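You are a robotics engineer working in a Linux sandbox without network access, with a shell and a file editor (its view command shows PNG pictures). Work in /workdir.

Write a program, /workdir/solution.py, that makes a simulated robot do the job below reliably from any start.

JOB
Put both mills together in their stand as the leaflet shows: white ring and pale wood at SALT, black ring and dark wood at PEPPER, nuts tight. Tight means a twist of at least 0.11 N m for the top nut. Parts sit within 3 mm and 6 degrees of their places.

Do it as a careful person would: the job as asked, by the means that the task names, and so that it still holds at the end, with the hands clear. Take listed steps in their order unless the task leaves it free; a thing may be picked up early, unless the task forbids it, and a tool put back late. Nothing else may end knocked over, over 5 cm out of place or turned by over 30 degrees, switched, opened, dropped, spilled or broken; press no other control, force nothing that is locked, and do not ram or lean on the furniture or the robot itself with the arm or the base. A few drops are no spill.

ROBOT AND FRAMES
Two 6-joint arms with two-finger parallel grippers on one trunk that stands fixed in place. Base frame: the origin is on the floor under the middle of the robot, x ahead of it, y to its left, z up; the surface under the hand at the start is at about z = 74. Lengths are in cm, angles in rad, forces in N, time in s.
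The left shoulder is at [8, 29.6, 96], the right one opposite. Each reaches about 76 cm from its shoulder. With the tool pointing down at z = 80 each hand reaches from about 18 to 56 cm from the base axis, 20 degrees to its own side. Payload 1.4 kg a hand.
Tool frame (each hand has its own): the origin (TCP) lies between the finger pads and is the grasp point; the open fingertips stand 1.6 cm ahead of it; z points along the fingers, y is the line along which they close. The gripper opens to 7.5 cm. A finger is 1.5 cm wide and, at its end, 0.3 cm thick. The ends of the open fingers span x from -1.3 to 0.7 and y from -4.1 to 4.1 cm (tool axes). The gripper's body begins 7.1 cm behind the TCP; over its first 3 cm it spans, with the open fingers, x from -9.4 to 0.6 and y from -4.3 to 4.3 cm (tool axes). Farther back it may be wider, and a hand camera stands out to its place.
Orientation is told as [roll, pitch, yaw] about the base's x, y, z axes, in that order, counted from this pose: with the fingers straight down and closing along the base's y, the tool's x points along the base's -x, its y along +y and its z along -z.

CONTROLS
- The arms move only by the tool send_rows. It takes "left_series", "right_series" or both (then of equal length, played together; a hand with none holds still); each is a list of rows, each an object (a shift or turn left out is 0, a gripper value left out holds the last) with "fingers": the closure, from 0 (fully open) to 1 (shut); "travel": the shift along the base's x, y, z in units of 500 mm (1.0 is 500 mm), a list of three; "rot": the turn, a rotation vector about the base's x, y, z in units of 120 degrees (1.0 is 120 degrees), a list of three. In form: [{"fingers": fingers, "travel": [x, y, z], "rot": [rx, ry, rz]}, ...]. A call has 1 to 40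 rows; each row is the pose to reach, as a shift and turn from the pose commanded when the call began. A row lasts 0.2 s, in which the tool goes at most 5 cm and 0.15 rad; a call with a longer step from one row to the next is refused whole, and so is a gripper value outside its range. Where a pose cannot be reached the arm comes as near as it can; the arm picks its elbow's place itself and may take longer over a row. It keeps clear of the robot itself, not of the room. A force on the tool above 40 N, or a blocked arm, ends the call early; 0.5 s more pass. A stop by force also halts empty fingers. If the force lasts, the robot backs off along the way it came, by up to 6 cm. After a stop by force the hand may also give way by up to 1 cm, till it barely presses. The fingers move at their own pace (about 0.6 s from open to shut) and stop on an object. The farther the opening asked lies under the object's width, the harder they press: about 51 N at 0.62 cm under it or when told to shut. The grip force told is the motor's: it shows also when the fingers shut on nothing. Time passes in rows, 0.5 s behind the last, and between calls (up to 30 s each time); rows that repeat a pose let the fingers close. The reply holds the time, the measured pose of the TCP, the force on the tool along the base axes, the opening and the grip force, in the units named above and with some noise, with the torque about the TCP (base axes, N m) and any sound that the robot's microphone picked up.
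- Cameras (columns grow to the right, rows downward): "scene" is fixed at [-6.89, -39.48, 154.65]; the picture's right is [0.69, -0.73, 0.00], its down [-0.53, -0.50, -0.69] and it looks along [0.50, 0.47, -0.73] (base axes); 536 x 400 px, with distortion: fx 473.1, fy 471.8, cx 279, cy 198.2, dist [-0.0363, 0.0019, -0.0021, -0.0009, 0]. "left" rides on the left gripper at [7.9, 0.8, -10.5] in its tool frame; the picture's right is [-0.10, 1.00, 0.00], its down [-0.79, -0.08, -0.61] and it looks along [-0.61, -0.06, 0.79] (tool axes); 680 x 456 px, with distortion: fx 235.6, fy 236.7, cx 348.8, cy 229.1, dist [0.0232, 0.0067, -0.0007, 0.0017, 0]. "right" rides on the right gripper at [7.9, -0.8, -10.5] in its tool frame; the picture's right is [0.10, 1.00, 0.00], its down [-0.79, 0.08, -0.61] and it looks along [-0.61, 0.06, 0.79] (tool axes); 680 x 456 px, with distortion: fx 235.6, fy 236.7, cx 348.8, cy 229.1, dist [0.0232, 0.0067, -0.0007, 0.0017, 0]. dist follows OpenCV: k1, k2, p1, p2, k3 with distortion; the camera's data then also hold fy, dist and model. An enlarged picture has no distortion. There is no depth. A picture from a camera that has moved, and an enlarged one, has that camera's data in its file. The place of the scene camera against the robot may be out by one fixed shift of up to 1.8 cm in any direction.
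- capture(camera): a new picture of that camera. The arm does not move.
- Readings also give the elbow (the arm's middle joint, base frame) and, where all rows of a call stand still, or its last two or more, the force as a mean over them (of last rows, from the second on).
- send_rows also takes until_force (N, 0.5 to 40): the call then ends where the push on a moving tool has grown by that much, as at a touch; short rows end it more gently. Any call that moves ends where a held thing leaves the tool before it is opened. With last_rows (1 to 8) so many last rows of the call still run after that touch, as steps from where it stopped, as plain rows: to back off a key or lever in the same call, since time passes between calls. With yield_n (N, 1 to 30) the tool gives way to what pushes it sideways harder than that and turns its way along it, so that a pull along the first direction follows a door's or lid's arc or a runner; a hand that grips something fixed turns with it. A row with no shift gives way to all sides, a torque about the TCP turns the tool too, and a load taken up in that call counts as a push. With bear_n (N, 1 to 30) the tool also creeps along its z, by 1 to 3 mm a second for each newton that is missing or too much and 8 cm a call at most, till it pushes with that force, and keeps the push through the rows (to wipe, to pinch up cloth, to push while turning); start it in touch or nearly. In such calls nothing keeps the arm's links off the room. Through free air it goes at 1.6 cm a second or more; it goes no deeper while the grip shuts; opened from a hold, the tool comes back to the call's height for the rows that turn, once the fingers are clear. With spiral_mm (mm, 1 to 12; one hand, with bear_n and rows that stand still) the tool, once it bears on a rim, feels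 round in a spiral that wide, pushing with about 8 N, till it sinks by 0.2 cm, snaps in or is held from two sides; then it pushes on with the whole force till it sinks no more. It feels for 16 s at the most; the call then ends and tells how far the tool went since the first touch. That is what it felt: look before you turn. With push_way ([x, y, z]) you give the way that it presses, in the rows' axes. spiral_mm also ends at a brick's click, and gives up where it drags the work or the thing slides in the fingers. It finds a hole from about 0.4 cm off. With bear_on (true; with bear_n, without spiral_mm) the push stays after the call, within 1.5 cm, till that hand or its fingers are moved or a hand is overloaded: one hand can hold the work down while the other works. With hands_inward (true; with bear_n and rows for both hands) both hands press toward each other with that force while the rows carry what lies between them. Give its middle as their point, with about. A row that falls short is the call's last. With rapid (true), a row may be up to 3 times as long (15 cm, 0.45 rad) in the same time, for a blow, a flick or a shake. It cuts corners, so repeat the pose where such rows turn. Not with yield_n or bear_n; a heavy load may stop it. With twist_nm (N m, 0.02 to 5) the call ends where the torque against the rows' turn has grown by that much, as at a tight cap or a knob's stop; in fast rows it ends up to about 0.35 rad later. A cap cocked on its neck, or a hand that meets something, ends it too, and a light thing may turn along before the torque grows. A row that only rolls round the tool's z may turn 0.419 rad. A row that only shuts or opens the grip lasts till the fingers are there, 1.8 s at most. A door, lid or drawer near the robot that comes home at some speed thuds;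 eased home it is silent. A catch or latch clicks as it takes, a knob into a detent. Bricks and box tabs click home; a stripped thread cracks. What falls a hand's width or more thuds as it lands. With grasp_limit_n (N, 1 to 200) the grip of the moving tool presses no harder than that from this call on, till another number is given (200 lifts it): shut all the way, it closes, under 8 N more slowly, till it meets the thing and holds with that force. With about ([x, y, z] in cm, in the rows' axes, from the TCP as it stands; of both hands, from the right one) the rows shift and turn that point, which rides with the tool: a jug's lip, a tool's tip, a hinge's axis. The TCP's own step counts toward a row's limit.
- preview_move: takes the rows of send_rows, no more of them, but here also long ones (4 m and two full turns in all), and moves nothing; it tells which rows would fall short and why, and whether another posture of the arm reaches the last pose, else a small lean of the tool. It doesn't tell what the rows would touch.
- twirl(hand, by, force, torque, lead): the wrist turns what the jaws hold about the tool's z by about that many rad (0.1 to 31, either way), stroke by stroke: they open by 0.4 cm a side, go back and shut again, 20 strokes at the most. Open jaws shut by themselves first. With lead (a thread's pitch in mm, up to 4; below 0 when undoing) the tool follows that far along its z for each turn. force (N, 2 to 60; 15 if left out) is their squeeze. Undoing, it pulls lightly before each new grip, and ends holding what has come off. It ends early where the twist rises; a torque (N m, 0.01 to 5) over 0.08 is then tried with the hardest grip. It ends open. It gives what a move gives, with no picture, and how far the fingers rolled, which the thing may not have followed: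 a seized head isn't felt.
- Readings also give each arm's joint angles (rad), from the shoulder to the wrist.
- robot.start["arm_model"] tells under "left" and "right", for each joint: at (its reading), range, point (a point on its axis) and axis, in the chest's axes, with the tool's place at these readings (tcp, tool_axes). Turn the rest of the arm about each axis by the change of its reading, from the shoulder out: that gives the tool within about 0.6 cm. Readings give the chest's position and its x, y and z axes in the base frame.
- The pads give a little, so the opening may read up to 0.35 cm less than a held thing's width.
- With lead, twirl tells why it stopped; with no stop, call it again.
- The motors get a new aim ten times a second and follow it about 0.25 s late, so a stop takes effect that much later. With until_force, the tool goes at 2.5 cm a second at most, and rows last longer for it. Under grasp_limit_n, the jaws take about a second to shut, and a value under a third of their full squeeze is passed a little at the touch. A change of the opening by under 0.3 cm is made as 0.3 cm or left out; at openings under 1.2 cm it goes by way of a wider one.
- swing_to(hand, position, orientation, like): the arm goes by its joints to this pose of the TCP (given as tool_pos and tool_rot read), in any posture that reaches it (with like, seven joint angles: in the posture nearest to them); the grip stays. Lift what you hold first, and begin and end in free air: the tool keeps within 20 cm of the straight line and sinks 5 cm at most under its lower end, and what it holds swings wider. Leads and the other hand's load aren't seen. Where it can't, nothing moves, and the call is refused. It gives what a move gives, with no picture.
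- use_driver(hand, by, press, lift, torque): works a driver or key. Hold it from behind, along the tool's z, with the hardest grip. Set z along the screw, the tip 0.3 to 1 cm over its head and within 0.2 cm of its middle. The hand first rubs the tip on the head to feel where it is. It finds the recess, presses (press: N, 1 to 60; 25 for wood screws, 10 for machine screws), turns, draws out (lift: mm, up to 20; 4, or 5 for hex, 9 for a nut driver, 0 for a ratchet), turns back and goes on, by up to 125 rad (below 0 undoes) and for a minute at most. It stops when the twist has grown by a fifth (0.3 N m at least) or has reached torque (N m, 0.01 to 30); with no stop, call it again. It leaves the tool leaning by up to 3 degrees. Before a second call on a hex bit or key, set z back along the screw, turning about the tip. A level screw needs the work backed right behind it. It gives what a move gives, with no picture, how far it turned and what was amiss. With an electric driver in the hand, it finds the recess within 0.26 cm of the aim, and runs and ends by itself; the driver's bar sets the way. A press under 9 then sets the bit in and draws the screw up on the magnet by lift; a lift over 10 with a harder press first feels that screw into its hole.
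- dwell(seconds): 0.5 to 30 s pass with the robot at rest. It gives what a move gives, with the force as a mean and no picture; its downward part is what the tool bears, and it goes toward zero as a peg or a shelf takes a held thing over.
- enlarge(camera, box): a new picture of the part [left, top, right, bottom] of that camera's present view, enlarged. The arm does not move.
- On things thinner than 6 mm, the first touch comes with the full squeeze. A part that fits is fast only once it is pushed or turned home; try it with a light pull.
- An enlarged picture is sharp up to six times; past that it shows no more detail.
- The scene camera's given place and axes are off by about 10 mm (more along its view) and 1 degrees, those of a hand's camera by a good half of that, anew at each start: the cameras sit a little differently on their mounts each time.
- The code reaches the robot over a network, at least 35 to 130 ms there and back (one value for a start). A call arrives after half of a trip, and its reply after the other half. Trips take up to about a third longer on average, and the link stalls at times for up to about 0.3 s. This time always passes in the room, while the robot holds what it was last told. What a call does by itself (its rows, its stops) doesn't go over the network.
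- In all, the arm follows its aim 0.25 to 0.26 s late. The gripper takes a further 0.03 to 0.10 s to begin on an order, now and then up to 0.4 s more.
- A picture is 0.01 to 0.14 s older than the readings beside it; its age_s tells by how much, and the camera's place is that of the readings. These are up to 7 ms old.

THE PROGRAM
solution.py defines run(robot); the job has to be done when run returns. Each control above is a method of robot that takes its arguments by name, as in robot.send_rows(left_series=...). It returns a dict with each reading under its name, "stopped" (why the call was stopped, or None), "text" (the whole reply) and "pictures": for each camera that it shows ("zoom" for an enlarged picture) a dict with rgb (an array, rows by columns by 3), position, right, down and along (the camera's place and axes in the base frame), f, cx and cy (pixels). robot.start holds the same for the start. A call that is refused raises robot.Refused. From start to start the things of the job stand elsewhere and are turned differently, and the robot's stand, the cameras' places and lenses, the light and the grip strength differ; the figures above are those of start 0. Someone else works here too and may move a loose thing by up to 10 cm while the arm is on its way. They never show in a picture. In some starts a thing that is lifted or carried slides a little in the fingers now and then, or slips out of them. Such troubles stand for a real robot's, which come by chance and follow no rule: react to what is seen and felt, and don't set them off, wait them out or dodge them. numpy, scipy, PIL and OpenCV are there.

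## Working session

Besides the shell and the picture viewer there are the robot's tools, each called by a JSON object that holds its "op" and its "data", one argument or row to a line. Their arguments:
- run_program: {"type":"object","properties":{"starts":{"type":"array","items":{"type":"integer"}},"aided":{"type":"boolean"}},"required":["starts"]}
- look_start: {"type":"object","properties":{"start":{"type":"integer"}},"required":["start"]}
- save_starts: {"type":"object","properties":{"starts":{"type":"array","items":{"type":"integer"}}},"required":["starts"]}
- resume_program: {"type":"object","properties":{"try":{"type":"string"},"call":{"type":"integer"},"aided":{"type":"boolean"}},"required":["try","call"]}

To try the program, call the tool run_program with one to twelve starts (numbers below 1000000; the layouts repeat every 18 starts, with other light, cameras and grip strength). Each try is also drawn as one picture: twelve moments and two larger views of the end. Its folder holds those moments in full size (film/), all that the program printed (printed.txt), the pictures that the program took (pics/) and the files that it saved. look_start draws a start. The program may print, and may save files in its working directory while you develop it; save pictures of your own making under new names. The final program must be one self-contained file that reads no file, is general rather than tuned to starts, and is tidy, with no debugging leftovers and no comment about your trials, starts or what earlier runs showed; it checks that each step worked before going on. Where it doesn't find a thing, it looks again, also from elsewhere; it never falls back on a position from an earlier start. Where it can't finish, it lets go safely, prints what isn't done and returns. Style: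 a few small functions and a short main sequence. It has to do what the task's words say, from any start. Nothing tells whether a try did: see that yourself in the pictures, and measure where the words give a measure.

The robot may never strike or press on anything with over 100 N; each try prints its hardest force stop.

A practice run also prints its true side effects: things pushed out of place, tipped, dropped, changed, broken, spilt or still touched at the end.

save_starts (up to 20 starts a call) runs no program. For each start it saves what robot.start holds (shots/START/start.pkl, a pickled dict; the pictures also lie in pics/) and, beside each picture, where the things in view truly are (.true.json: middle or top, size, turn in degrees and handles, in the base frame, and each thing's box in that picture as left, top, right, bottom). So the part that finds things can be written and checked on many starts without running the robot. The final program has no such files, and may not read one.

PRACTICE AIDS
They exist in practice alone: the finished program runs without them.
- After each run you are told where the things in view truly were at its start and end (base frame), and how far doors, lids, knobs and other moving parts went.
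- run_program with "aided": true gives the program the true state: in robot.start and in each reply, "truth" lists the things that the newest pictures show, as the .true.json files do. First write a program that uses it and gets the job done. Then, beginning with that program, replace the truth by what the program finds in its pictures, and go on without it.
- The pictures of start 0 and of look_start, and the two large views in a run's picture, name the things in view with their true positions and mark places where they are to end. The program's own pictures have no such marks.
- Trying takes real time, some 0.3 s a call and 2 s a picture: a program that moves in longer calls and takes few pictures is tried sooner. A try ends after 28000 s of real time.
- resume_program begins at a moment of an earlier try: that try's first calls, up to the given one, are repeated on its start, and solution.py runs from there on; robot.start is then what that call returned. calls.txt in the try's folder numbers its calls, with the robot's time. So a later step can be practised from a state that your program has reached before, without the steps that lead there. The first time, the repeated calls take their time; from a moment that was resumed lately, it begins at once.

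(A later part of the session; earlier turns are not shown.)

```bash
cd /workdir && cat src/25_shapes.py src/30_vision.py
```

```text
# ---------------------------------------------------------------- shapes
# A shape tells its edges as seen from an eye in its own frame: points, their tangents and, where that is
# known, the direction in which the picture gets brighter.

def polyline(corners, spacing):
    """Points at about the spacing along a line through the corners, and their tangents."""
    corners = np.asarray(corners, float)
    steps = np.diff(corners, axis=0)
    length = np.r_[0, np.cumsum(norm(steps, axis=1))]
    count = max(1, int(length[-1] / spacing))
    at = (np.arange(count) + 0.5) * length[-1] / count
    piece = np.searchsorted(length, at) - 1
    tangents = unit(steps)[piece]
    return corners[piece] + tangents * (at - length[piece])[:, None], tangents


def square(half, centre):
    return centre + half * np.array([[1, 1, 0], [-1, 1, 0], [-1, -1, 0], [1, -1, 0], [1, 1, 0]])


def joined(pieces):
    return tuple(np.concatenate(column) for column in zip(*pieces))


class StandShape:
    """The stand; its origin is the middle of its top."""
    HALF, CORNER, SOCKET_HALF, PLATE, HEIGHT = (11.2, 5.2), 1.84, 1.266, 0.76, 2.0
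    middle, radius, spacing = np.zeros(3), HALF[0], 0.25

    def __init__(self, sockets):
        self.sockets = sockets

    def edges(self, eye, spacing):
        angles = np.linspace(0, np.pi / 2, 9) + np.pi / 2 * np.arange(4)[:, None]
        centres = np.array([[1, 1], [-1, 1], [-1, -1], [1, -1]]) * np.subtract(self.HALF, self.CORNER)
        rim = (centres[:, None] + self.CORNER * np.dstack([np.cos(angles), np.sin(angles)])).reshape(-1, 2)
        points, tangents = polyline(np.c_[rim, np.zeros(len(rim))][np.r_[:len(rim), 0]], spacing)
        inward = np.cross(UP, tangents)
        pieces = [(points, tangents, inward)]
        facing = ((points - eye) * inward).sum(1) > 0.2 * eye[2]
        pieces.append((points[facing] - self.PLATE * UP, tangents[facing], inward[facing]))
        for socket in self.sockets:
            points, tangents = polyline(square(self.SOCKET_HALF, socket), spacing / 1.5)
            pieces.append((points, tangents, np.cross(tangents, UP)))
        return joined(pieces)


class Fingers:
    """The two fingers in the tool's frame: wedges whose flat inner faces are width apart."""
    FRONT, TIP, BASE = 0.62, 1.6, -6.3
    BACK = np.array([[-0.55, 1.55], [-2.1, -0.2], [-9.4, -5.3], [-9.4, -6.3]])
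    THICKNESS = np.array([[0.275, 1.6], [0.735, -1.0], [2.4, -5.8]])
    middle, spacing = np.zeros(3), 0.05

    def __init__(self, width):
        self.half = width / 2

    def back(self, z):
        return np.interp(-z, -self.BACK[:, 1], self.BACK[:, 0])

    def thickness(self, z):
        return np.interp(-z, -self.THICKNESS[:, 1], self.THICKNESS[:, 0])

    def edges(self, eye, spacing):
        pieces = []
        for side in (-1, 1):
            outer = [[self.FRONT, side * (self.half + self.thickness(z)), z] for z in (1.3, -0.8)]
            inner = [[self.back(z), side * self.half, z] for z in (1.35, -0.1)]
            tip = [[x, side * self.half, self.TIP] for x in (0.3, -0.4)]
            end = [[self.FRONT, side * (self.half + y), self.TIP] for y in (0.06, 0.22)]
            for line, brighter in ((outer, (0, side, 0)), (inner, (0, -side, 0)), (tip, UP), (end, UP)):
                points, tangents = polyline(line, spacing / (3 if line is end else 1))
                pieces.append((points, tangents, np.tile(brighter, (len(points), 1))))
        return joined(pieces)

    def hides(self, eye, points, margin):
        way = points[:, None] + unit(eye - points)[:, None] * np.r_[0:4:0.12, 4:30:0.4][:, None]
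        x, y, z = np.moveaxis(way, -1, 0)
        finger = (abs(y) > self.half - margin) & (abs(y) < self.half + self.thickness(z) + margin)
        body = (abs(y) < 4.6) & (z < self.BASE)
        return ((finger | body) & (z < self.TIP + margin) & (z > -20)
                & (x < self.FRONT + margin) & (x > self.back(z) - margin)).any(1)


class Turned:
    """A body of revolution. Its profile runs (radius, height) from the foot up the outside to the top;
    creases are the numbers of the profile's corners that show as a line against the body itself."""
    spacing = 0.04

    def __init__(self, profile, creases=(), bore=0.0):
        self.profile, self.creases, self.bore = np.array(profile, float), creases, bore
        self.radius, self.height = self.profile.max(0)
        self.middle = UP * self.height / 2
        heights = np.linspace(0, self.height, 100)
        self.heart = UP * np.average(heights, weights=np.interp(heights, *self.profile.T[::-1]) ** 2)

    def rests(self):
        """The poses in which it can rest on the table with its heart over the origin, upright first."""
        section = np.vstack([self.profile, self.profile * [-1, 1]]) - self.heart[1:]
        hull, poses = ConvexHull(section), []
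        for ends, (outward, upward, offset) in zip(section[hull.simplices], hull.equations):
            along = ends @ [-upward, outward]
            if outward > -1e-6 and along.min() < -0.2 and along.max() > 0.2:
                poses.append(shift(z=TABLE - offset) @ spin(1, np.arctan2(abs(outward), -upward)) @ shift(*-self.heart))
        return sorted(poses, key=lambda T: -T[2, 2])

    def lying(self):
        return min(self.rests(), key=lambda T: abs(T[2, 2]))

    def hides(self, eye, points, margin):
        rays = unit(eye - points)
        nearest = ((self.middle - points) * rays).sum(1, keepdims=True)
        steps = np.maximum(nearest + np.linspace(-1, 1, 90) * np.hypot(self.radius, self.height / 2), 0.05)
        x, y, z = np.moveaxis(points[:, None] + rays[:, None] * steps[..., None], -1, 0)
        radius = np.interp(z, self.profile[:, 1], self.profile[:, 0])
        return ((z > -margin) & (z < self.height + margin) & (np.hypot(x, y) < radius + margin)).any(1)

    def edges(self, eye, spacing):
        corners = np.vstack([[0, 0], self.profile, [0, self.height]])
        normals = unit(np.diff(corners, axis=0))[:, ::-1] * [1, -1]
        distance, bearing = np.hypot(*eye[:2]), np.arctan2(eye[1], eye[0])

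        def faces_eye(k, angles):
            return (normals[k, 0] * (distance * np.cos(angles - bearing) - corners[k, 0])
                    + normals[k, 1] * (eye[2] - corners[k, 1])) > 0

        def circle(radius, z):
            angles = np.linspace(0, 2 * np.pi, int(2 * np.pi * radius / spacing) + 4, endpoint=False)
            outward = np.c_[np.cos(angles), np.sin(angles), 0 * angles]
            return angles, radius * outward + z * UP, np.cross(UP, outward)

        pieces = []
        for k in range(1, len(corners) - 1):
            angles, points, tangents = circle(*corners[k])
            below, above = faces_eye(k - 1, angles), faces_eye(k, angles)
            keep = (below != above) | (below & above & (k - 1 in self.creases))
            pieces.append((points[keep], tangents[keep]))
            if abs(normals[k, 0]) > 0.05:
                cosine = (corners[k, 0] - normals[k, 1] / normals[k, 0] * (eye[2] - corners[k, 1])) / distance
                for angle in bearing + np.array([-1, 1]) * np.arccos(cosine) if abs(cosine) < 1 else ():
                    ends = corners[k:k + 2, [0, 0, 1]] * [np.cos(angle), np.sin(angle), 1]
                    pieces.append(polyline(ends, spacing))
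        if self.bore and eye[2] > self.height + 0.1 * distance:
            pieces.append(circle(self.bore, self.height)[1:])
        points, tangents = joined(pieces)
        keep = ~self.hides(eye, points, -0.02)
        return points[keep], tangents[keep], np.zeros((keep.sum(), 3))


class Spindle(Turned):
    """A turned rod, burr and flange on a square foot, which takes the place of the profile's first piece."""

    def __init__(self, profile, creases, half, chamfer):
        super().__init__(profile, creases)
        self.half, self.chamfer, self.flange = half, chamfer, self.profile[1, 1]
        self.foot = SimpleNamespace(edges=self.foot_edges, middle=np.zeros(3), spacing=self.spacing)

    def foot_edges(self, eye, spacing):
        corners = square(self.half, UP * self.chamfer)
        facing = (corners[:-1] + corners[1:])[:, :2] @ eye[:2] > 2 * self.half ** 2 + 0.3 * norm(eye[:2])
        lines = [corners[k:k + 2] for k in range(4) if facing[k]]
        lines += [[corners[k], [*corners[k, :2], self.flange]] for k in range(4) if facing[k] != facing[k - 1]]
        points, tangents = joined([polyline(line, spacing) for line in lines or [corners]])
        keep = ~self.hides(eye, points, 0.0)
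        return points[keep], tangents[keep], np.zeros((keep.sum(), 3))

    def edges(self, eye, spacing):
        turned = super().edges(eye, spacing)
        keep = turned[0][:, 2] > self.flange - 0.01
        return joined([[column[keep] for column in turned], self.foot_edges(eye, spacing)])


# The sockets stand off the middle, away from the words; as these are read, SALT is on the left, at -x.
SOCKETS = np.array([[-5.8, 0.6, 0], [5.8, 0.6, 0]])
STAND, STAND_TURNED, STAND_OUTLINE = StandShape(SOCKETS), StandShape(-SOCKETS), StandShape([])
SPINDLE = Spindle([(1.0, 0.0), (1.0, 0.81), (1.75, 0.81), (1.75, 1.11), (1.25, 1.11), (1.25, 1.5), (0.6, 2.7),
                   (0.3, 2.7), (0.3, 15.02), (0.18, 15.2)], creases=(3,), half=1.205, chamfer=0.12)
RING = Turned([(1.77, 0.0), (1.9, 0.05), (1.9, 1.4), (1.75, 1.6)], creases=(3,), bore=1.31)
BARREL = Turned([(2.57, 0.0), (2.69, 0.22), (2.69, 2.03), (2.15, 4.95), (2.095, 5.7), (2.15, 6.32), (2.49, 8.78),
                 (2.44, 9.6), (2.29, 9.8)], bore=1.33)
HEAD = Turned([(0.935, 0.0), (1.11, 0.19), (1.11, 0.8), (2.1, 0.8), (2.57, 1.59), (2.595, 2.77), (2.415, 3.26),
               (1.69, 4.26), (1.4, 4.4)], bore=0.335)
NUT = Turned([(0.535, 0.0), (1.077, 0.305), (1.077, 1.41), (0.8, 1.8)], creases=(3,))


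# ---------------------------------------------------------------- fitting outlines to pictures

def camera_pose(picture):
    T = shift(*picture["position"])
    T[:3, :3] = Rotation.from_matrix(np.transpose([picture[k] for k in ("right", "down", "along")])).as_matrix()
    return T


def blur(image, sigma):
    return cv2.GaussianBlur(image, (0, 0), sigma)


def sample(image, pixels, outside=0.0):
    """The image at pixel positions (an array of rows x columns x 2), interpolated."""
    return cv2.remap(image, pixels.astype(np.float32), None, cv2.INTER_LINEAR, borderValue=(outside,) * 3)


def tints(rgb):
    """Colours in units of how much the table's own colour varies."""
    red, green, blue = np.moveaxis(np.log(rgb + 8), -1, 0)
    return np.stack([(green - red) / 0.04, (green - blue) / 0.09, green / 0.8], -1)


class View:
    """A picture, with the pose of its camera and the fingers of both hands as they then were."""

    def __init__(self, picture, pose, arm):
        self.rgb = np.asarray(picture["rgb"], np.float32)
        self.f, self.centre = picture["f"], np.array([picture["cx"], picture["cy"]])
        self.pose, self.size, self.table_tint = pose, np.array(self.rgb.shape[1::-1]), arm.table_tint
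        self.fingers = [(Fingers(hand.width), hand.pose) for hand in (arm, arm.other)]
        red, green, blue = np.moveaxis(self.rgb, -1, 0)
        self.features = blur(np.dstack([(red + green + blue) / 3, 1.5 * (red - green), 0.7 * (green - blue)]), 0.8)

    @property
    def eye(self):
        return self.pose[:3, 3]

    def project(self, points):
        local = carry(inv(self.pose), points)
        return self.centre + self.f * local[..., :2] / np.maximum(local[..., 2:], 0.1)

    def rays(self, pixels):
        local = np.concatenate([(pixels - self.centre) / self.f, np.ones(pixels.shape[:-1] + (1,))], -1)
        return local @ self.pose[:3, :3].T

    def at_height(self, pixels, z):
        rays = self.rays(pixels)
        return self.eye + rays * ((z - self.eye[2]) / np.minimum(rays[..., 2], -1e-3))[..., None]

    def shows(self, pixels, border=4):
        return np.all((pixels > border) & (pixels < self.size - 1 - border), -1)

    def covered(self):
        """1 where the picture shows something other than the table, else 0."""
        return (norm(tints(blur(self.rgb, 1.3)) - self.table_tint, axis=-1) > 1.2).astype(np.float32)

    def edge_field(self, tolerance):
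        """Direction of the edges within the tolerance (pixels) as cosine and sine of twice their angle."""
        smooth = blur(self.features, 0.5 + tolerance / 4)
        dy, dx = np.gradient(smooth, axis=(0, 1))
        xx, yy, xy = (blur((a * b).sum(-1), tolerance / 2) for a, b in ((dx, dx), (dy, dy), (dx, dy)))
        return np.dstack([xx - yy, 2 * xy]) / (xx + yy + (6 / (1 + tolerance / 2)) ** 2)[..., None]


class Trace:
    """The visible edges of a shape at the pose T in a view, and how they move with a small change of T."""

    def __init__(self, view, shape, T, hiders=()):
        eye = carry(inv(T), view.eye[None])[0]
        self.scale = view.f / max(carry(inv(view.pose) @ T, shape.middle[None])[0, 2], 1.0)
        points, tangents, brighter = shape.edges(eye, max(5 / self.scale, shape.spacing))
        world = carry(T, points)
        keep = view.shows(view.project(world))
        for hider, place in hiders:
            keep &= ~hider.hides(carry(inv(place), view.eye[None])[0], carry(inv(place), world), 0.12)
        self.visible = keep.mean() if len(keep) else 0.0
        points, tangents, brighter, world = points[keep], tangents[keep], brighter[keep], world[keep]
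        self.points, self.pixels = points, view.project(world)

        def flow(direction):
            return (view.project(world + 1e-3 * direction @ T[:3, :3].T) - self.pixels) * 1e3

        self.along = unit(flow(tangents))
        self.normals = self.along[:, ::-1] * [1, -1]
        self.polarity = np.sign(np.round((flow(brighter) * self.normals).sum(-1), 3))
        self.flows = np.stack([flow(a) for a in np.eye(3)] + [flow(np.cross(a, points)) for a in np.eye(3)], -1)
        self.slopes = np.einsum("nk,nkj->nj", self.normals, self.flows)

    def peaks(self, view, reach):
        """Edges across the trace within reach: their offsets in pixels and strengths from 0 to 1."""
        offsets = np.arange(-reach - 2, reach + 2.1)
        lines = self.pixels[:, None] + offsets[:, None] * self.normals[:, None]
        values = np.mean([sample(view.features, lines + k * self.along[:, None], np.nan) for k in (-1.5, 0, 1.5)], 0)
        change = np.nan_to_num(values[:, 2:] - values[:, :-2]) / 2
        power = norm(change, axis=-1)
        before, here, after = power[:, :-2], power[:, 1:-1], power[:, 2:]
        where = offsets[2:-2] + np.clip(0.5 * (before - after) / (before - 2 * here + after - 1e-6), -0.5, 0.5)
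        proper = (here >= before) & (here > after) & (change[:, 1:-1, 0] * self.polarity[:, None] >= 0)
        return where, proper * here ** 2 / (here ** 2 + 2.0 ** 2)


def seek(view, shape, T, cov, hiders):
    """Slides the shape's outline over the picture, and tries its two most uncertain other changes, as far as
    cov allows. Returns the pose that best meets edges, and how near that is in pixels."""
    trace = Trace(view, shape, T, hiders)
    if len(trace.pixels) < 12:
        return T, 0.0
    flow = trace.flows.mean(0)
    slide = flow @ cov @ flow.T + np.eye(2)
    gain = cov @ flow.T @ inv(slide)
    root = np.linalg.cholesky(cov - gain @ flow @ cov + 1e-12 * np.eye(6))
    _, sizes, modes = np.linalg.svd(trace.slopes @ root / np.sqrt(len(trace.pixels)), full_matrices=False)
    tolerance = float(np.clip(max(sizes[0] / 4, sizes[1] / 2, norm(sizes[2:])), 1.5, 9))
    stride = int(max(1, tolerance * 0.7))
    rx, ry = (np.clip(3.5 * np.sqrt(np.diag(slide)), 4, 220) // stride * stride).astype(int)
    field = np.pad(view.edge_field(tolerance), ((ry, ry), (rx, rx), (0, 0)))
    shifts = np.dstack(np.meshgrid(np.arange(-rx, rx + 1, stride), np.arange(-ry, ry + 1, stride)))
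    unlikely = np.einsum("abi,ij,abj->ab", shifts, inv(slide), shifts)
    points, normals = trace.points[::len(trace.points) // 80 + 1], trace.normals[::len(trace.points) // 80 + 1]
    directions = np.c_[normals[:, 0] ** 2 - normals[:, 1] ** 2, 2 * normals.prod(1)].astype(np.float32)
    counts = np.minimum(np.round(1.5 * sizes[:2] / tolerance - 0.3), (6, 3))
    best = (-np.inf, T)
    for amounts in grid(*(np.arange(-n, n + 1) * 3 / (n + 0.5) for n in counts)):
        change = root @ modes[:2].T @ amounts
        pixels = np.clip(view.project(carry(T @ from_twist(change), points)).round().astype(int), 0, view.size - 1)
        score = sum(field[v:v + 2 * ry + 1:stride, u:u + 2 * rx + 1:stride] @ direction
                    for (u, v), direction in zip(pixels, directions))
        score = score / len(points) - 0.004 * (unlikely + amounts @ amounts)
        if score.max() > best[0]:
            best = score.max(), T @ from_twist(change + gain @ shifts.reshape(-1, 2)[score.argmax()])
    return best[1], tolerance


class Fit:
    """The pose of a shape that lays its outline on the picture's edges, starting from the pose T whose
    uncertainty (shift and turn in its own axes) is cov. quality is the share of the outline that was met."""

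    def __init__(self, view, shape, T, cov, hiders=()):
        self.pose, self.cov, self.quality, self.visible = T, cov, 0.0, 0.0
        pose, tolerance = seek(view, shape, T, cov, hiders)
        for width in np.geomspace(max(1.5 * tolerance, 1.0), 0.8, 5):
            trace = Trace(view, shape, pose, hiders)
            if len(trace.pixels) < 12:
                return
            where, strength = trace.peaks(view, int(3 * width + 2))
            noise = max(width, 0.012 * trace.scale) ** 2 * max(1.0, len(where) / 60)
            before, step = to_twist(inv(T) @ pose), np.zeros(6)
            for _ in range(6):
                share = strength * np.exp(-0.5 * ((where - (trace.slopes @ step)[:, None]) / width) ** 2)
                share /= share.sum(1, keepdims=True) + 0.1
                information = (trace.slopes.T * share.sum(1)) @ trace.slopes / noise
                pull = trace.slopes.T @ (share * where).sum(1) / noise - inv(cov) @ before
                step = np.linalg.solve(information + inv(cov), pull)
            pose = pose @ from_twist(step)
        near = abs(where - (trace.slopes @ step)[:, None]) < max(1.2, 0.025 * trace.scale)
        self.pose, self.cov = pose, inv(information + inv(cov))
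        self.quality, self.visible = (strength * near).max(1).mean(), trace.visible


def spread(*deviations):
    return np.diag(np.square(np.hstack(deviations)))


def loose(pose, pivot, shifts, turns):
    """The uncertainty of a pose that may be shifted along the pivot's axes and turned about them."""
    lever = adjoint(inv(pose) @ pivot)
    return lever @ spread(shifts, turns) @ lever.T


class Guess:
    """Where a shape is thought to be; radius is that of the piece whose size in a picture tells its distance."""
    MET, SURE, GOOD = 0.55, 0.66, 0.78

    def __init__(self, shape, pose, cov, radius=None):
        self.shape, self.pose, self.cov, self.radius, self.qualities = shape, pose, cov, radius or shape.radius, []

    @property
    def middle(self):
        return carry(self.pose, self.shape.middle[None])[0]

    @property
    def quality(self):
        return max(self.qualities, default=0)

    def blur_error(self, view):
        """The shift along the line of sight that the blur of an outline can feign, in the shape's own axes."""
        sight = self.middle - view.eye
        return (0.05 * unit(sight) + 0.7 * sight * (sight @ view.pose[:3, 2]) / (view.f * self.radius)) @ self.pose[:3, :3]


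def measure(views, guesses, hiders):
    """Corrects the guesses so that they fit the views; hiders(view, guess) tells what may be in the way.
    The first view's camera is trusted. Each further one may be a little off, by the same for all guesses."""
    size, cov = 6 * len(guesses), block_diag(*[guess.cov for guess in guesses])
    for rank, view in enumerate(map(copy, views)):
        anchor, doubt = shift(*guesses[0].middle), 1.0 if rank else 0.01
        cov = block_diag(cov[:size, :size], doubt ** 2 * spread([0.25] * 3, [0.005] * 3))
        for k, guess in enumerate(guesses):
            slope = np.c_[np.eye(size)[6 * k:6 * k + 6], adjoint(inv(guess.pose) @ anchor)]
            sight = np.r_[guess.blur_error(view), 0, 0, 0]
            prior = slope @ cov @ slope.T + np.outer(sight, sight) + spread([0.01] * 3, [0.001] * 3)
            fit = Fit(view, guess.shape, guess.pose, prior, hiders(view, guess))
            guess.qualities.append(fit.quality)
            if fit.quality > Guess.MET:
                gain = cov @ slope.T @ inv(prior)
                *changes, offset = from_twist((gain @ to_twist(inv(guess.pose) @ fit.pose)).reshape(-1, 6))
                cov = cov - gain @ (prior - fit.cov) @ gain.T
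                view.pose = anchor @ inv(anchor @ offset) @ view.pose
                for other, change in zip(guesses, changes):
                    other.pose = other.pose @ change
```

```bash
cd /workdir && cat src/78_choose.py src/20_arm.py
```

```text
# ---------------------------------------------------------------- choosing holds and places
# A table of ease has an entry for each hold and each of the TURNS of the hand round the part's axis.

TURNS = rad(np.arange(0, 360, 7.5))
QUARTER, BACK_OFF, LIFT, IMPOSSIBLE, EASIEST = 12, 5.5, 2.5, -9.0, 4.7


def hiding(arm, poses, obstacles):
    """How much the things hide from the camera, at each row of poses, what is between the fingers at its first."""
    aim = poses[:, :1, None, :3, 3]
    sights = aim + unit((poses @ arm.mount)[:, :, None, :3, 3] - aim) * np.arange(2.5, 11, 2)[:, None]
    return np.clip(0.7 - obstacles.distance(np.pad(sights, ((0, 0), (0, 0), (0, 0), (0, 1))), table=False), 0, 1).sum(1)


def ease(arm, way, grips, opening, obstacles):
    """How easy it is to take a part along the way with each of the grips (its poses in the tool's frame) and to
    back off at the end with open fingers, judged by the gaps to things and to the arm's limits, and by the camera's
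    view; level jaws are best."""
    poses = way @ spin(2, TURNS)[:, None] @ inv(grips)[:, None, None]
    poses = np.concatenate([poses, poses[:, :, -1:] @ shift(z=-BACK_OFF * np.array([0.5, 1]))], 2)
    table, rows = np.full(poses.shape[:2], IMPOSSIBLE), (poses[..., 0, 2, 2] < 0) & (abs(poses[..., 0, 2, 1]) < 0.56)
    rows &= joint_angles(arm.side, poses)[1].min(-1) > -3
    if rows.any():
        q, room = joint_room(arm, poses[rows])
        rows[rows], q, room = room.min(1) > 0, q[room.min(1) > 0], room[room.min(1) > 0].min(1)
    if rows.any():
        gaps = clearance(arm, poses[rows], hand_balls(opening), obstacles, q).min(1)
        score = 1.6 + 0.3 * np.minimum(room, 2) + np.minimum(gaps, 2.5) - 0.3 * np.minimum(q[:, 0, 5] ** 2, 3)
        score -= 3 * poses[rows][:, 0, 2, 1] ** 2 + hiding(arm, poses[rows][:, -3:], obstacles)
        table[rows] = np.where(gaps > 0.45, np.maximum(score, 0.1), IMPOSSIBLE)
    return table


def grips_of(holds):
    return np.array([hold.pose for hold in holds])


def ease_at(bench, arm, part, place, grips):
    """The ease of taking the part up from that place, or of putting it down there."""
    return ease(arm, shift(z=np.array([LIFT, 0])) @ place, grips, part.kind.opening, bench.obstacles([part]))


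def lowest(kind, grip):
    """How low the foot can be taken; with a ring, the spindle's tip would meet the gripper's body."""
    return max(kind.seat, TIP + 0.6 + (grip[2, 3] - Fingers.BASE) / grip[2, 2]) if kind is RINGS else kind.seat


def clockwise_run(table):
    """For each entry, how many follow each other clockwise from it on through which the hand can go."""
    return np.cumprod([np.roll(table, k, -1) > 0 for k in range(19)], 0).sum(0)


def ease_in(bench, arm, part, mill, grips):
    """The ease of putting the part into the mill. A nut has to be given its first turn too."""
    kind, obstacles, tables = part.kind, bench.obstacles([part, *mill.parts.values()]), []
    for grip in grips:
        heights = np.linspace(kind.entry + 2, lowest(kind, grip), 4)
        tables.append(ease(arm, bench.in_mill(mill, heights), grip[None], kind.opening, obstacles)[0])
    if kind is NUTS:
        run = clockwise_run(np.array(tables))
        return np.where(run > 4, tables + 0.15 * np.minimum(run - 11, 0), IMPOSSIBLE)
    return np.array(tables)


class Move:
    """The best way to carry a part with one grip, given both arms' tables of ease for taking and putting.
    With a period, the hand's turn round the part has to be the same at both ends but for so many entries."""

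    def __init__(self, bench, part, takes, puts, place, period=1):
        holds, self.part, self.place = part.kind.holds[:puts.shape[1]], part, place
        takes, puts = takes[:, :len(holds)], np.tile(puts.reshape(2, len(holds), -1, period).max(2), len(TURNS) // period)
        scores = np.minimum(takes, puts) + 0.2 * np.maximum(takes, puts) - np.array([[hold.cost] for hold in holds])
        scores[np.minimum(takes, puts) < 0] = IMPOSSIBLE
        side, hold, turn = np.unravel_index(scores.argmax(), scores.shape)
        self.arm, self.hold, self.score = bench.arms[side], holds[hold], scores.max()
        self.grip = self.hold.pose @ spin(2, -TURNS[turn])

    def __bool__(self):
        return bool(self.score > IMPOSSIBLE)


def free_places(bench, part, near, lying=False):
    """Poses in which the part can stand or lie on the table with room round it, the nearest to the point first."""
    spots = grid(np.arange(22, 64, 5.0), np.arange(-60, 61, 6.0), [0.0])
    reach = np.min([norm(spots[:, :2] - shoulder[:2], axis=1) for shoulder in SHOULDERS.values()], 0)
    on_table = sample(blur(bench.table, 5 / CELL), (spots[None, :, :2] - CELLS[0, 0]) / CELL)[0] > 0.5
    spots = spots[on_table & (reach > 28) & (reach < 58)]
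    spots = spots[np.argsort(norm(spots[:, :2] - near[:2], axis=1))]
    if lying:
        places = (upright(spots[:, None], rad(np.arange(0, 360, 45))) @ part.kind.shape.lying()).reshape(-1, 4, 4)
    else:
        places = shift(*(spots + TABLE * UP).T)
    return places[bench.room_round(part, places) > 3]


def best_of(moves, good=5.0):
    """The first good one of the moves, else the best."""
    best = None
    for move in moves:
        if move and move.score > good:
            return move
        if move and (best is None or move.score > best.score):
            best = move
    return best


def ease_of_all(bench, part, place):
    return np.array([ease_at(bench, arm, part, place, grips_of(part.kind.holds)) for arm in bench.arms])


def effort(kind, tables):
    """From tables of ease, the effort of one step with each arm and hold."""
    best = np.full((*tables.shape[:-2], len(kind.holds)), IMPOSSIBLE)
    best[..., :tables.shape[-2]] = tables.max(-1)
    return np.where(best > 0, 1 + (EASIEST - best) ** 2 / 2 + [hold.cost for hold in kind.holds], np.inf)


def some(places, count):
    """So many of the places, taken the more thinly the later they come."""
    return places[np.unique((np.linspace(0, 1, count) ** 1.5 * (len(places) - 1)).astype(int))] if len(places) else places


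def choose(bench, part, mill):
    """The next move for the part: into the mill, else to the first of the places on the table by way of which it
    gets there with the least effort, being taken in another way at each."""
    kind, here = part.kind, ease_of_all(bench, part, part.pose)
    into = np.array([ease_in(bench, arm, part, mill, grips_of(kind.mill_holds)) for arm in bench.arms])
    direct = Move(bench, part, here, into, None, QUARTER if kind is SPINDLES else 1)
    if direct.score > 3 or here.max() < 0:
        return direct
    places, tables, between = [], [], (part.foot + bench.socket(mill)) / 2
    for lying, count in ((False, 20), (True, 60)):
        places += list(some(free_places(bench, part, between, lying), count))
        tables += [ease_of_all(bench, part, place) for place in places[len(tables):]]
        steps, onward = effort(kind, np.array(tables)), np.full(len(places), np.inf)
        for _ in range(4):
            in_hand = np.minimum(effort(kind, into), (steps + onward[:, None, None]).min(0))
            onward = (steps + in_hand).min((1, 2))
        totals = (effort(kind, here) + steps).min((1, 2)) + onward
        if totals.min() < 10 or direct:
            break
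    if totals.min() >= ((effort(kind, here) + effort(kind, into)).min() if direct else np.inf):
        return direct
    return Move(bench, part, here, tables[totals.argmin()], places[totals.argmin()])


def make_room(bench, part):
    """A move that takes a neighbour away from the part."""
    others = [other for kind in KINDS for other in bench.loose(kind) if other is not part and norm(other.middle - part.middle) < 15]
    for other in sorted(others, key=lambda other: norm(other.middle - part.middle)):
        here, places = ease_of_all(bench, other, other.pose), free_places(bench, other, other.foot, not other.stands)
        places = places[norm(places[:, :3, 3] - part.middle, axis=1) > 22]
        move = best_of(Move(bench, other, here, ease_of_all(bench, other, place), place) for place in some(places, 20))
        if move:
            return move
    return None


# ---------------------------------------------------------------- arms

# The readings' errors: shift and turn of the arm's foot, six joint offsets, sag of four joints, and a shift
# and turn of the tool on its flange. ERROR_MEAN and ERROR_SPREAD are what is assumed before measuring.
ERROR_MEAN = np.r_[np.zeros(12), -0.007, 0, -0.004, -0.007, np.zeros(6)]
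ERROR_SPREAD = np.r_[1.2, 1.2, 0.8, 0.012, 0.015, 0.003, 0.008, 0.008, 0.008, 0.05, 0.05, 0.06,
                     [0.004] * 4, [0.05] * 3, [0.005] * 3]
SHOULDER_PLAY = 0.0022
DEAD_ZONE = np.array([0.0035, 0.008, 0.0075, 0.005, 0.005, 0.005])
DEAD_ZONE_PER_CM = np.array([0, 0.00036, 0, 0, 0, 0])
LEAST_BEND = 0.41  # a straighter arm shakes
FULL_OPENING = 7.5


def true_pose(side, reading, errors, slack=0.0):
    """Where the tool is when the motors tell the pose reading; slack (-1 to 1) is the first joint's play."""
    q = joint_angles(side, reading)[0]
    frames = joint_frames(side, q)
    weight = (frames[5] @ shift(z=-8))[..., :3, 3]
    levers = np.stack([np.cross(frames[j][..., :3, JOINT_AXES[j]], weight - frames[j][..., :3, 3])[..., 2] / length
                       for j, length in ((1, 50), (2, 30), (3, 10), (4, 10))], -1)
    q = q + errors[6:12]
    q[..., 1:5] += errors[12:16] * levers
    q[..., 0] -= SHOULDER_PLAY * slack
    return joint_frames(side, q, (from_twist(errors[:6]),) + LINKS[1:])[-1] @ from_twist(errors[16:])


def displaced(T, step):
    """T moved by step[:3] and turned about its own origin by step[3:], both in base axes."""
    moved = from_twist(step)
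    moved[..., :3, :3] = moved[..., :3, :3] @ T[..., :3, :3]
    moved[..., :3, 3] += T[..., :3, 3]
    return moved


def displacement(start, end):
    step = to_twist(end @ inv(start))
    step[..., :3] = end[..., :3, 3] - start[..., :3, 3]
    return step


def straight(start, end, step=1.0, turn=0.06):
    """Poses along the straight way from start (left out) to end."""
    way = displacement(start, end)
    count = int(max(norm(way[:3]) / step, norm(way[3:]) / turn)) + 1
    return displaced(start, np.linspace(0, 1, count + 1)[1:, None] * way)


def lead(side, q, trend):
    """How far the aim of the joints has to run ahead of them for friction to let them follow the trend."""
    reach = norm(joint_frames(side, q)[-1][..., :2, 3] - SHOULDERS[side][:2], axis=-1)
    dead_zone = DEAD_ZONE + np.maximum(reach - 33, 0)[..., None] * DEAD_ZONE_PER_CM
    return dead_zone * np.tanh(trend / 0.003)


class Trouble(Exception):
    """A step did not work."""


class Link:
    """The robot, with its newest readings."""

    def __init__(self, robot):
        self.robot, self.now = robot, dict(robot.start)
        self.arms = [Arm(self, side) for side in SHOULDERS]

    def call(self, control, **arguments):
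        reply = getattr(self.robot, control)(**arguments)
        self.now.update(reply)
        return reply


class Arm:
    """One arm with its camera. Poses are true poses, as far as the calibration knows them."""

    def __init__(self, link, side):
        self.link, self.side = link, side
        self.errors, self.slack, self.ahead = ERROR_MEAN.copy(), 0.0, np.zeros(6)
        self.lens = link.now["pictures"][side]
        self.given_mount = inv(self.reading) @ camera_pose(self.lens)
        self.mount = self.given_mount.copy()
        self.table_tint, self.held, self.hold, self.in_hand = None, None, None, None

    @property
    def other(self):
        return self.link.arms[self is self.link.arms[0]]

    def read(self, name):
        return self.link.now[f"{self.side}_{name}"]

    @property
    def reading(self):
        T = shift(*self.read("tool_pos"))
        T[:3, :3] = Rotation.from_euler("xyz", self.read("tool_rot")).as_matrix()
        return T @ FINGERS_DOWN

    @property
    def pose(self):
        return true_pose(self.side, self.reading, self.errors, self.slack)

    @property
    def width(self):
        return self.read("width")

    @property
    def joints(self):
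        return joint_angles(self.side, self.reading)[0]

    def as_read(self, poses):
        """What the motors tell when the tool is at these poses."""
        reading = poses
        for _ in range(3):
            reading = displaced(reading, displacement(self.as_true(reading), poses))
        return reading

    def as_true(self, readings):
        return true_pose(self.side, readings, self.errors, self.slack)

    def joints_for(self, poses):
        return joint_angles(self.side, self.as_read(poses), LEAST_BEND)[0]

    def pose_at(self, q):
        return self.as_true(joint_frames(self.side, q)[-1])

    def send(self, steps, fingers=None, **options):
        """Plays rows (shift and turn from the present aim); tells whether they ended at a rising twist or fell short."""
        rows = [dict(travel=(s[:3] / 50).tolist(), rot=(s[3:] / rad(120)).tolist()) for s in steps]
        if fingers is not None:
            rows = [dict(row, fingers=fingers) for row in rows]
        before = self.joints[0]
        reply = self.link.call("send_rows", **{self.side + "_series": rows}, **options)
        self.slack = float(np.clip(self.slack + (self.joints[0] - before) / SHOULDER_PLAY, -1, 1))
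        stop = reply["stopped"] or ""
        ending = "twist" if "torque grew" in stop else "short" if "short by" in reply["text"] else None
        if ending or stop:
            self.ahead = np.zeros(6)
        if "left the tool" in stop:
            self.held = None
        if stop and ending != "twist":
            raise Trouble(f"the {self.side} arm was stopped ({stop})")
        return ending

    def drive(self, path, touching=False, **options):
        """Takes the joints along the path, aiming ahead by what friction holds back. Unless the hand touches
        something, a part of the miss is put down to the load and allowed for from then on."""
        way = np.vstack([self.joints] * 3 + [path])
        aims = path + lead(self.side, path, way[3:] - way[:-3])
        corners = joint_frames(self.side, np.vstack([self.joints + self.ahead, aims]))[-1]
        poses = np.concatenate([corners[:1]] + [straight(a, b, 4.5, 0.14) for a, b in zip(corners, corners[1:])])
        for first in range(0, len(poses) - 1, 40):
            ending = self.send(displacement(poses[first], poses[first + 1:first + 41]), **options)
            if ending:
                return ending
        self.ahead = aims[-1] - self.joints - (0 if touching else 0.35) * (path[-1] - self.joints)
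        return None

    def follow(self, poses, **options):
        return self.drive(self.joints_for(poses), **options)

    def move(self, goal, step=1.2, **options):
        return self.follow(straight(self.pose, goal, step), **options)

    @property
    def part_pose(self):
        return self.pose @ self.in_hand

    def holding(self, poses):
        """The tool's poses that have the held part at these poses."""
        return poses @ inv(self.in_hand)

    def relax(self):
        """Stops pushing on whatever the hand touches."""
        self.drive(self.joints[None], touching=True)

    def settle(self, goal, point, within, tries=10):
        """Corrects till the given point of the tool is within that distance, sideways, of its place at the goal.
        Every move misses a little; small misses are mended with the three big joints alone."""
        for _ in range(tries):
            off = displacement(self.pose @ shift(*point), goal @ shift(*point))
            if norm(off[:2]) < within and abs(off[2]) < within + 0.15 and norm(off[3:]) < 0.018:
                return True
            q = self.joints
            if norm(off[3:]) > 0.014:
                change = self.joints_for(goal) - q
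            else:
                slope = jacobian(lambda q: carry(self.pose_at(q), np.array([point]))[0], q)[:, :3]
                change = np.r_[np.linalg.solve(slope.T @ slope + 9 * np.eye(3), slope.T @ off[:3]), 0, 0, 0]
            change[0] += SHOULDER_PLAY * np.tanh(abs(change[0]) / 0.002) * (np.sign(change[0]) - self.slack)
            if self.drive((q + change)[None]):
                break
        return False

    def open_to(self, width):
        self.send(np.zeros((2, 6)), fingers=float(np.clip(1 - width / FULL_OPENING, 0, 1)))

    def grip(self, force):
        self.send(np.zeros((3, 6)), fingers=1.0, grasp_limit_n=force)

    def enlarge(self, middle, share):
        """A picture without distortion of that share of the camera's view; middle runs from 0 to 1."""
        middle = np.clip(middle, share / 2, 1 - share / 2)
        box = np.r_[middle - share / 2, middle + share / 2] * np.tile(self.lens["rgb"].shape[1::-1], 2)
        reply = self.link.call("enlarge", camera=self.side, box=box.round(1).tolist())
        return View(reply["pictures"]["zoom"], self.pose @ self.mount, self)

    def look(self, point, size):
        """A picture of a field size cm high round the point."""
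        lens, (x, y, z) = self.lens, carry(inv(self.pose @ self.mount), np.array([point]))[0]
        ray = np.array([x, y]) / max(z, 1.0)
        ray *= 1 + lens["dist"][0] * (ray @ ray) + lens["dist"][1] * (ray @ ray) ** 2
        share = lens["f"] * size * norm([x, y, z]) / max(z, 1.0) ** 2 / len(lens["rgb"])
        return self.enlarge((lens["f"] * ray + [lens["cx"], lens["cy"]]) / lens["rgb"].shape[1::-1], np.clip(share, 1 / 6, 1))
```

```bash
cd /workdir && cat dev/hooks.py dev/resume.py tmp/plan.py dev/pics.py dev/faults.py dev/plan.py; cat runs/028_start123/printed.txt; cat runs/028_start119/printed.txt
```

```text
# ======================= dev hooks
import pickle, time, traceback, io
np.set_printoptions(precision=2, suppress=True, linewidth=220)
LOG = []; _T0 = time.time(); _N = {'pic': 0, 'call': 0}; _LINK = []; _B = []
_TXT = open('log.txt', 'w')
def dbg(*a):
    t = _LINK[0].now['clock'] if _LINK else 0
    print(f"[{_N['call']:4d} p{_N['pic']:3d} {t:6.1f}]", *a, file=_TXT, flush=True)
def save_log(): pickle.dump(LOG, open('log.pkl', 'wb'))
_call = Link.call
def call(self, control, **a):
    if not _LINK: _LINK.append(self)
    r = _call(self, control, **a); _N['call'] += 1
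    if control in ('enlarge', 'capture'): _N['pic'] += 1
    LOG.append(dict(kind='call', n=_N['call'], control=control, side=[k for k in a if 'series' in k], opts={k: v for k, v in a.items() if 'series' not in k},
                    now={k: v for k, v in r.items() if k not in ('pictures', 'arm_model')}))
    if r['stopped']: dbg('STOPPED', control, r['stopped'])
    for line in r['text'].split('\n'):
        if any(w in line.lower() for w in ('sound', 'thud', 'crack', 'click', 'short', 'heard')): dbg('TEXT', line[:200])
    return r
Link.call = call
def shape_name(s):
    if isinstance(s, Fingers): return ('Fingers', 2 * s.half)
    if s is SPINDLE.foot: return 'FOOT'
    for k, v in globals().items():
        if v is s and k.isupper(): return k
_view = View.__init__
def view_init(self, picture, pose, arm):
    _view(self, picture, pose, arm); self.index = _N['pic'] - 1
    LOG.append(dict(kind='view', index=self.index, pose=pose, truth=_LINK[0].now.get('truth'), side=arm.side, reading=arm.reading, slack=arm.slack,
                    tool=arm.pose, width=arm.width, table_tint=arm.table_tint, fingers=[(shape_name(h), p) for h, p in self.fingers]))
View.__init__ = view_init
_fit = Fit.__init__
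def fit_init(self, view, shape, T, cov, hiders=()):
    _fit(self, view, shape, T, cov, hiders)
    LOG.append(dict(kind='fit', index=view.index, cam=view.pose, shape=shape_name(shape), T=T, cov=cov, hiders=[(shape_name(h), p) for h, p in hiders],
                    pose=self.pose, post=self.cov, quality=self.quality, visible=self.visible))
Fit.__init__ = fit_init
def truth(word): return [t for t in (_LINK[0].now.get('truth') or []) if word in t['name']]
_G = [np.zeros(3)]
def tr_of(word, near):
    c = truth(word)
    return min(c, key=lambda t: norm(np.array(t['centre']) + _G[0] - near)) if c else None
def tshow(part, tag, arm=None):
    P = arm.part_pose if arm else part.pose; mid = carry(P, part.kind.shape.middle[None])[0]; t = tr_of(part.kind.name, mid)
    s = f"  {tag:7s} {part.kind.name} foot {P[:3, 3]} ax {np.degrees(P[:2, 2]).round(1)}"
    if t: s += f" | err {mid - _G[0] - t['centre']} z {t['foot_top_z'][0]} tilt {t['tilt']} yaw {t['yaw']}"
    if part.kind is SPINDLES: s += f" myyaw {np.degrees(yaw_of(P)):.1f}"
    if arm: s += f" | w {arm.width} F {np.round(arm.read('ft_force')).astype(int)}"
    dbg(s)
def traced(name, after=None, before=None):
    f = globals()[name]
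    def g(*a, **k):
        n = _N['call']
        if before: before(*a, **k)
        r = f(*a, **k)
        if after: after(r, _N['call'] - n, *a, **k)
        return r
    globals()[name] = g
_settle = Arm.settle
def settle(self, goal, point, within, tries=10):
    n = _N['call']; r = _settle(self, goal, point, within, tries); off = displacement(self.pose @ shift(*point), goal @ shift(*point))
    LOG.append(dict(kind='settle', ok=r, n=_N['call'] - n, within=within, off=off))
    if not r: dbg('   settle failed; off mm', off[:3] * 10, 'deg', np.degrees(off[3:]))
    return r
Arm.settle = settle
_measure = measure; _QUIET = [0]
def measure(views, guesses, hiders):
    before, cams = [g.pose for g in guesses], [v.pose for v in views]; _measure(views, guesses, hiders)
    if _QUIET[0] <= 0:
        dbg('    m', [v.index for v in views], *[f"{shape_name(g.shape)} q{np.round(g.qualities, 2)} d{displacement(b @ shift(*g.shape.middle), g.pose @ shift(*g.shape.middle))[:3].round(2)}" for g, b in zip(guesses, before)])
_best = Bench.best_guess
def best_guess(self, views, *rounds):
    seen = []
    def watchd(r, k):
        for g in r: seen.append((k, g, g.pose)); yield g
    _QUIET[0] += 1
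    try: best = _best(self, views, *[watchd(r, k) for k, r in enumerate(rounds)])
    finally: _QUIET[0] -= 1
    k = next(k for k, g, _ in seen if g is best); p0 = seen[0][2]; d = displacement(p0 @ shift(*best.shape.middle), best.pose @ shift(*best.shape.middle))
    dbg('    b', [v.index for v in views], shape_name(best.shape), 'round', k, 'q', np.round(best.qualities, 2), 'd', d[:3].round(2), 'turn %.0f' % np.degrees(np.arccos(min(1, p0[:3, 2] @ best.pose[:3, 2]))),
        'all', [round(float(max(min(g.qualities) for j, g, _ in seen if j == r)), 2) for r in sorted({j for j, _, _ in seen})])
    return best
Bench.best_guess = best_guess
def after_cal(r, n, bench):
    st = [t for e in LOG if e['kind'] == 'view' for t in e['truth'] or [] if 'stand' in t['name']]
    dbg('CAL stand', bench.stand[:3, 3], np.degrees(yaw_of(bench.stand)).round(1), 'salt', bench.mills[0].socket, 'truth', st and (st[-1]['centre'], st[-1]['yaw']))
    if st: _G[0] = np.r_[bench.stand[:2, 3] - st[-1]['centre'][:2], 0]
traced('calibrate', after_cal)
_observe = Calibration.observe
def observe(self, arm):
    b = arm.pose; ok = _observe(self, arm); f = max([e for e in LOG if e['kind'] == 'fit'][-2:], key=lambda e: e['quality']); d = displacement(b, arm.pose)
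    dbg('  cal', arm.side, ok, 'votes %.2f' % self.votes, 'q %.2f vis %.2f' % (f['quality'], f['visible']), 'shift', d[:3], np.degrees(d[3:])); return ok
Calibration.observe = observe
traced('measure_mount', lambda r, n, arm: dbg('mount', arm.side, arm.mount[:3, 3] - arm.given_mount[:3, 3], np.round([e['quality'] for e in LOG if e['kind'] == 'fit'][-3:], 2), 'tint', arm.table_tint))
traced('gather', lambda *a: _QUIET.__setitem__(0, 0), lambda *a: _QUIET.__setitem__(0, 1))
traced('survey', lambda r, n, b: dbg('SURVEY', [(p.kind.name[:2] + {None: '', True: 'P', False: 'D'}[None if p.pale is None else bool(p.pale)], *p.foot[:2].round(1).tolist(), *([] if p.stands else ['tilt', int(np.degrees(np.arccos(p.pose[2, 2])))])) for p in b.parts], 'missing', [k.name for k in b.missing()], 'leaflet', b.leaflet is not NO_LEAFLET))
traced('pick_up', lambda r, n, b, m: r or dbg('  replan'), lambda b, m: dbg('PICK', m.part.kind.name, m.arm.side, m.part.foot, 'angle', np.degrees(np.arccos(-m.hold.pose[2, 2])).round(), 'score %.1f' % m.score, 'to', None if m.place is None else m.place if m.place.ndim == 1 else m.place[:3, 3]))
traced('put_in', lambda r, n, b, arm, mill: dbg('  put_in', r), lambda b, arm, mill: dbg('PUT', arm.held.kind.name, mill.name, b.socket(mill)))
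traced('locate', lambda r, n, b, part, view, play, anyhow: (play < 0.15 or r < 0.6) and tshow(part, f'locate {r:.2f}'))
traced('inspect', lambda r, n, b, part: tshow(part, f'INSPECT {r}'))
traced('check_grip', lambda r, n, bench, arm, *w: tshow(arm.held, 'grip', arm))
traced('find_square', lambda r, n, arm: (dbg('   square', [(round(float(np.degrees(wrap(yaw_of(e['pose']), np.pi / 2)))), round(float(e['quality']), 2)) for e in sorted([e for e in LOG if e['kind'] == 'fit'][-9:], key=lambda e: -e['quality'])[:5]]), tshow(arm.held, 'square', arm)))
traced('find_gate', lambda r, n, b, hands, mill, gate: dbg('   gate', r, 'from socket', (r - b.socket(mill))[:2]))
traced('enter', lambda r, n, b, hands, *a: tshow(hands[0].held, 'in', hands[0]))
traced('lower', lambda r, n, arm, place: dbg('   lower', n, 'above %.2f' % r, 'off', (arm.part_pose - place)[:2, 3]))
traced('watch', lambda r, n, b, arm, *a: dbg('   watch', r, arm.side, arm.pose[:3, 3]))
traced('sits', lambda r, n, b, mill, part, v: tshow(part, f'sits {r}'))
traced('stroke', lambda r, n, arm, start, turns: dbg('   stroke', r, len(turns), 'Tz', arm.read('ft_torque')[2], 'w', arm.width, 'F', np.round(arm.read('ft_force')).astype(int), 'left', np.degrees(wrap(yaw_of(arm.part_pose) - yaw_of(start) + turns[-1])).round(), [(t['foot_top_z'][0], t['yaw'], t['tilt']) for t in [tr_of('nut', start[:3, 3])] if t]))
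traced('gap_under_nut', lambda r, n, *a: dbg('   gap %.2f' % r))
traced('screw_on', None, lambda b, mill: dbg('SCREW', mill.name))
traced('set_down', lambda r, n, *a: dbg('  set down'))
traced('make_room', lambda r, n, b, part: dbg('MAKE_ROOM', part.kind.name, bool(r)))
traced('likeness', lambda r, n, b, v, part: _QUIET.__setitem__(0, _QUIET[0] - 1), lambda *a: _QUIET.__setitem__(0, _QUIET[0] + 1))
traced('take_off', None, lambda b, mill: dbg('TAKE_OFF', mill.name))
traced('fetch', None, lambda b, nut: dbg('FETCH', nut.foot))
traced('take_stock', lambda r, n, b, mill: dbg('STOCK', mill.name, mill.begun, '->', len(mill.parts)))
traced('is_stuck', lambda r, n, b, mill, part, v: (_QUIET.__setitem__(0, 0), tshow(part, f'stuck {r}')), lambda *a: _QUIET.__setitem__(0, 1))
def state_of(b):
    idx = lambda p: next((i for i, q in enumerate(b.parts) if q is p), None)
    return dict(arms=[dict(errors=a.errors, slack=a.slack, ahead=a.ahead, mount=a.mount, given_mount=a.given_mount, table_tint=a.table_tint) for a in b.arms],
                parts=[(KINDS.index(p.kind), p.pale, p.pose) for p in b.parts], stand=b.stand, leaflet=b.leaflet, known=b.known,
                table=None if b.table is None else (b.table[::4, ::4] * 100).astype(np.int8), G=_G[0],
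                mills=[dict(socket=m.socket, tight=m.tight, begun=m.begun, parts=[idx(p) for p in m.parts.values()]) for m in b.mills],
                held=[a.held and (idx(a.held), a.held.kind.holds.index(a.hold), a.in_hand) for a in b.arms])
_next = next_step; MAX_TROUBLE = [4]
def next_step(b):
    LOG.append(dict(kind='state', call=_N['call'], state=state_of(b))); save_log()
    try: return _next(b)
    except Trouble as t:
        dbg('TROUBLE', t, '@', [f.name for f in traceback.extract_tb(t.__traceback__) if f.name not in ('g', 'next_step')]); MAX_TROUBLE[0] -= 1
        if MAX_TROUBLE[0] < 0: return True
        raise
_run = run
def run(robot):
    try: _run(robot)
    except Exception: dbg(traceback.format_exc()); print(traceback.format_exc()[-400:])
    finally: save_log(); dbg('END real', round(time.time() - _T0))
traced('nudge', lambda r, n, b, part: dbg('NUDGE', r, part.kind.name, '->', part.heart), lambda b, part: tshow(part, 'NUDGE?'))

# ======================= dev: begins anew in the middle of an earlier try (BEGUN = parts in each mill)
_Link = Link.__init__
def link_init(self, robot):
    class R: start = dict(robot.start)
    pics = {}
    for s in SHOULDERS:
        r = robot.capture(camera=s); R.start.update(r); pics.update(r['pictures']); _N['pic'] += 1
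    R.start['pictures'] = pics
    _Link(self, R); self.robot = robot
Link.__init__ = link_init
_cal2 = calibrate
def calibrate(bench):
    _cal2(bench)
    for mill, n in zip(bench.mills, BEGUN): mill.begun = n
_next2 = next_step
def next_step(b):
    return STOP(b) or _next2(b)
MAX_TROUBLE[0] = 6

BEGUN = (2, 2)
def STOP(b):
    if b.stand is not None and abs(wrap(yaw_of(b.stand) - rad(-101))) > 1.5: b.stand = b.stand @ spin(2, np.pi); dbg('flipped')
    return b.known
_gather = gather; _GN = [0]
def gather(b, views, fallen):
    _GN[0] += 1
    if _GN[0] == 1:
        _gather(b, views, fallen); b.parts = [p for p in b.parts if p.kind is not NUTS]
    elif _GN[0] > 2:
        _gather(b, views, fallen); dbg('second look', len(views), fallen, [k.name for k in b.missing()])
"""python3 dev/pics.py RUN first last [cols scale] : raw pictures of a try (numbers as in the log: the nth picture)"""
exec(open('/workdir/dev/lib.py').read())
d='/workdir/runs/'+sys.argv[1].replace('/','_start')
F=[f for f in sorted(glob.glob(d+'/pics/*.png'),key=lambda f:int(os.path.basename(f).split('_')[0])) if not os.path.basename(f).startswith('000')]
C=[l.split() for l in open(d+'/calls.txt') if 'enlarge' in l or 'capture' in l]
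idx=[int(x) for x in sys.argv[2].split(',')] if ',' in sys.argv[2] else range(int(sys.argv[2]),int(sys.argv[3]))
idx=[i%len(F) for i in idx]
sheet([label(cv2.imread(F[i]),f'p{i} call {C[i][0]} t{C[i][1]}') for i in idx],'/workdir/tmp/a.png',int(sys.argv[4]) if len(sys.argv)>4 else 4,float(sys.argv[5]) if len(sys.argv)>5 else .55)
print(len(F),len(C))

# ======================= dev: lets parts fall on purpose to practise the recovery
import json, os
PLAN = FAULT_PLAN
MAX_TROUBLE[0] = 8
_F = dict(todo=None, armed=None, rng=None)
_put = put_in
def put_in(bench, arm, mill):
    if _F['todo'] is None:
        key = min(PLAN, key=lambda k: norm(np.array(k) - (bench.stand[:2, 3] - _G[0][:2])))
        _F['todo'] = list(PLAN[key]); dbg('FAULTS', _F['todo'])
    for f in _F['todo']:
        if f[0] == arm.held.kind.name and f[1] == mill.name: _F['armed'] = (arm, f[2]); _F['todo'].remove(f); break
    try: return _put(bench, arm, mill)
    finally: _F['armed'] = None
_drive = Arm.drive
def drive(self, path, touching=False, **o):
    if _F['armed'] and _F['armed'][0] is self and len(path) > 4:
        share = _F['armed'][1]; _F['armed'] = None
        _drive(self, path[:max(1, int(share * len(path)))])
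        dbg('TEXT DROP', self.held.kind.name, 'from', self.part_pose[:3, 3]); self.open_to(FULL_OPENING); self.link.call('dwell', seconds=1.0); self.grip(20)
        raise Trouble('dropped on purpose')
    return _drive(self, path, touching, **o)
Arm.drive = drive
"""python3 dev/plan.py 'N:kind/mill/share,...' ... -> tmp/plan.py"""
import sys,json
P={}
for a in sys.argv[1:]:
    n,f=a.split(':'); st=[t for t in json.load(open(f'/workdir/shots/{int(n)%18}/pics/000_scene.true.json'))['things'] if 'stand' in t['name']][0]
    P[tuple(st['centre'][:2])]=[(k,m,float(s)) for k,m,s in (x.split('/') for x in f.split(',') if x)]
open('/workdir/tmp/plan.py','w').write(f'\nFAULT_PLAN = {P}\n')
Looking again: the head would not go home.
Looking again: the head would not go home.
Looking again: the left arm was stopped (stopped in row 4 (left hand): the held thing left the tool; the commanded pose is now the measured one).
Looking again: the head is not where it was.
Looking again: the head is not where it was.
Looking again: the head is not where it was.
Looking again: the head is not where it was.
Looking again: the head is not where it was.
Looking again: the head is not where it was.
Looking again: the head is not where it was.
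Looking again: the head is not where it was.
The salt mill lacks: nut, tightening.
The pepper mill lacks: head, nut, tightening.
Looking again: the left arm was stopped (stopped in row 6 (left hand): the held thing left the tool; the commanded pose is now the measured one).
Looking again: the nut does not sit right.
Looking again: the nut is out of reach.
Looking again: the nut is out of reach.
Looking again: the nut is out of reach.
Looking again: the nut is out of reach.
Looking again: the nut is out of reach.
Looking again: the nut is out of reach.
Looking again: the nut is out of reach.
Looking again: the nut is out of reach.
Looking again: the nut is out of reach.
The salt mill is together and tight.
The pepper mill lacks: barrel, head, nut, tightening.
```

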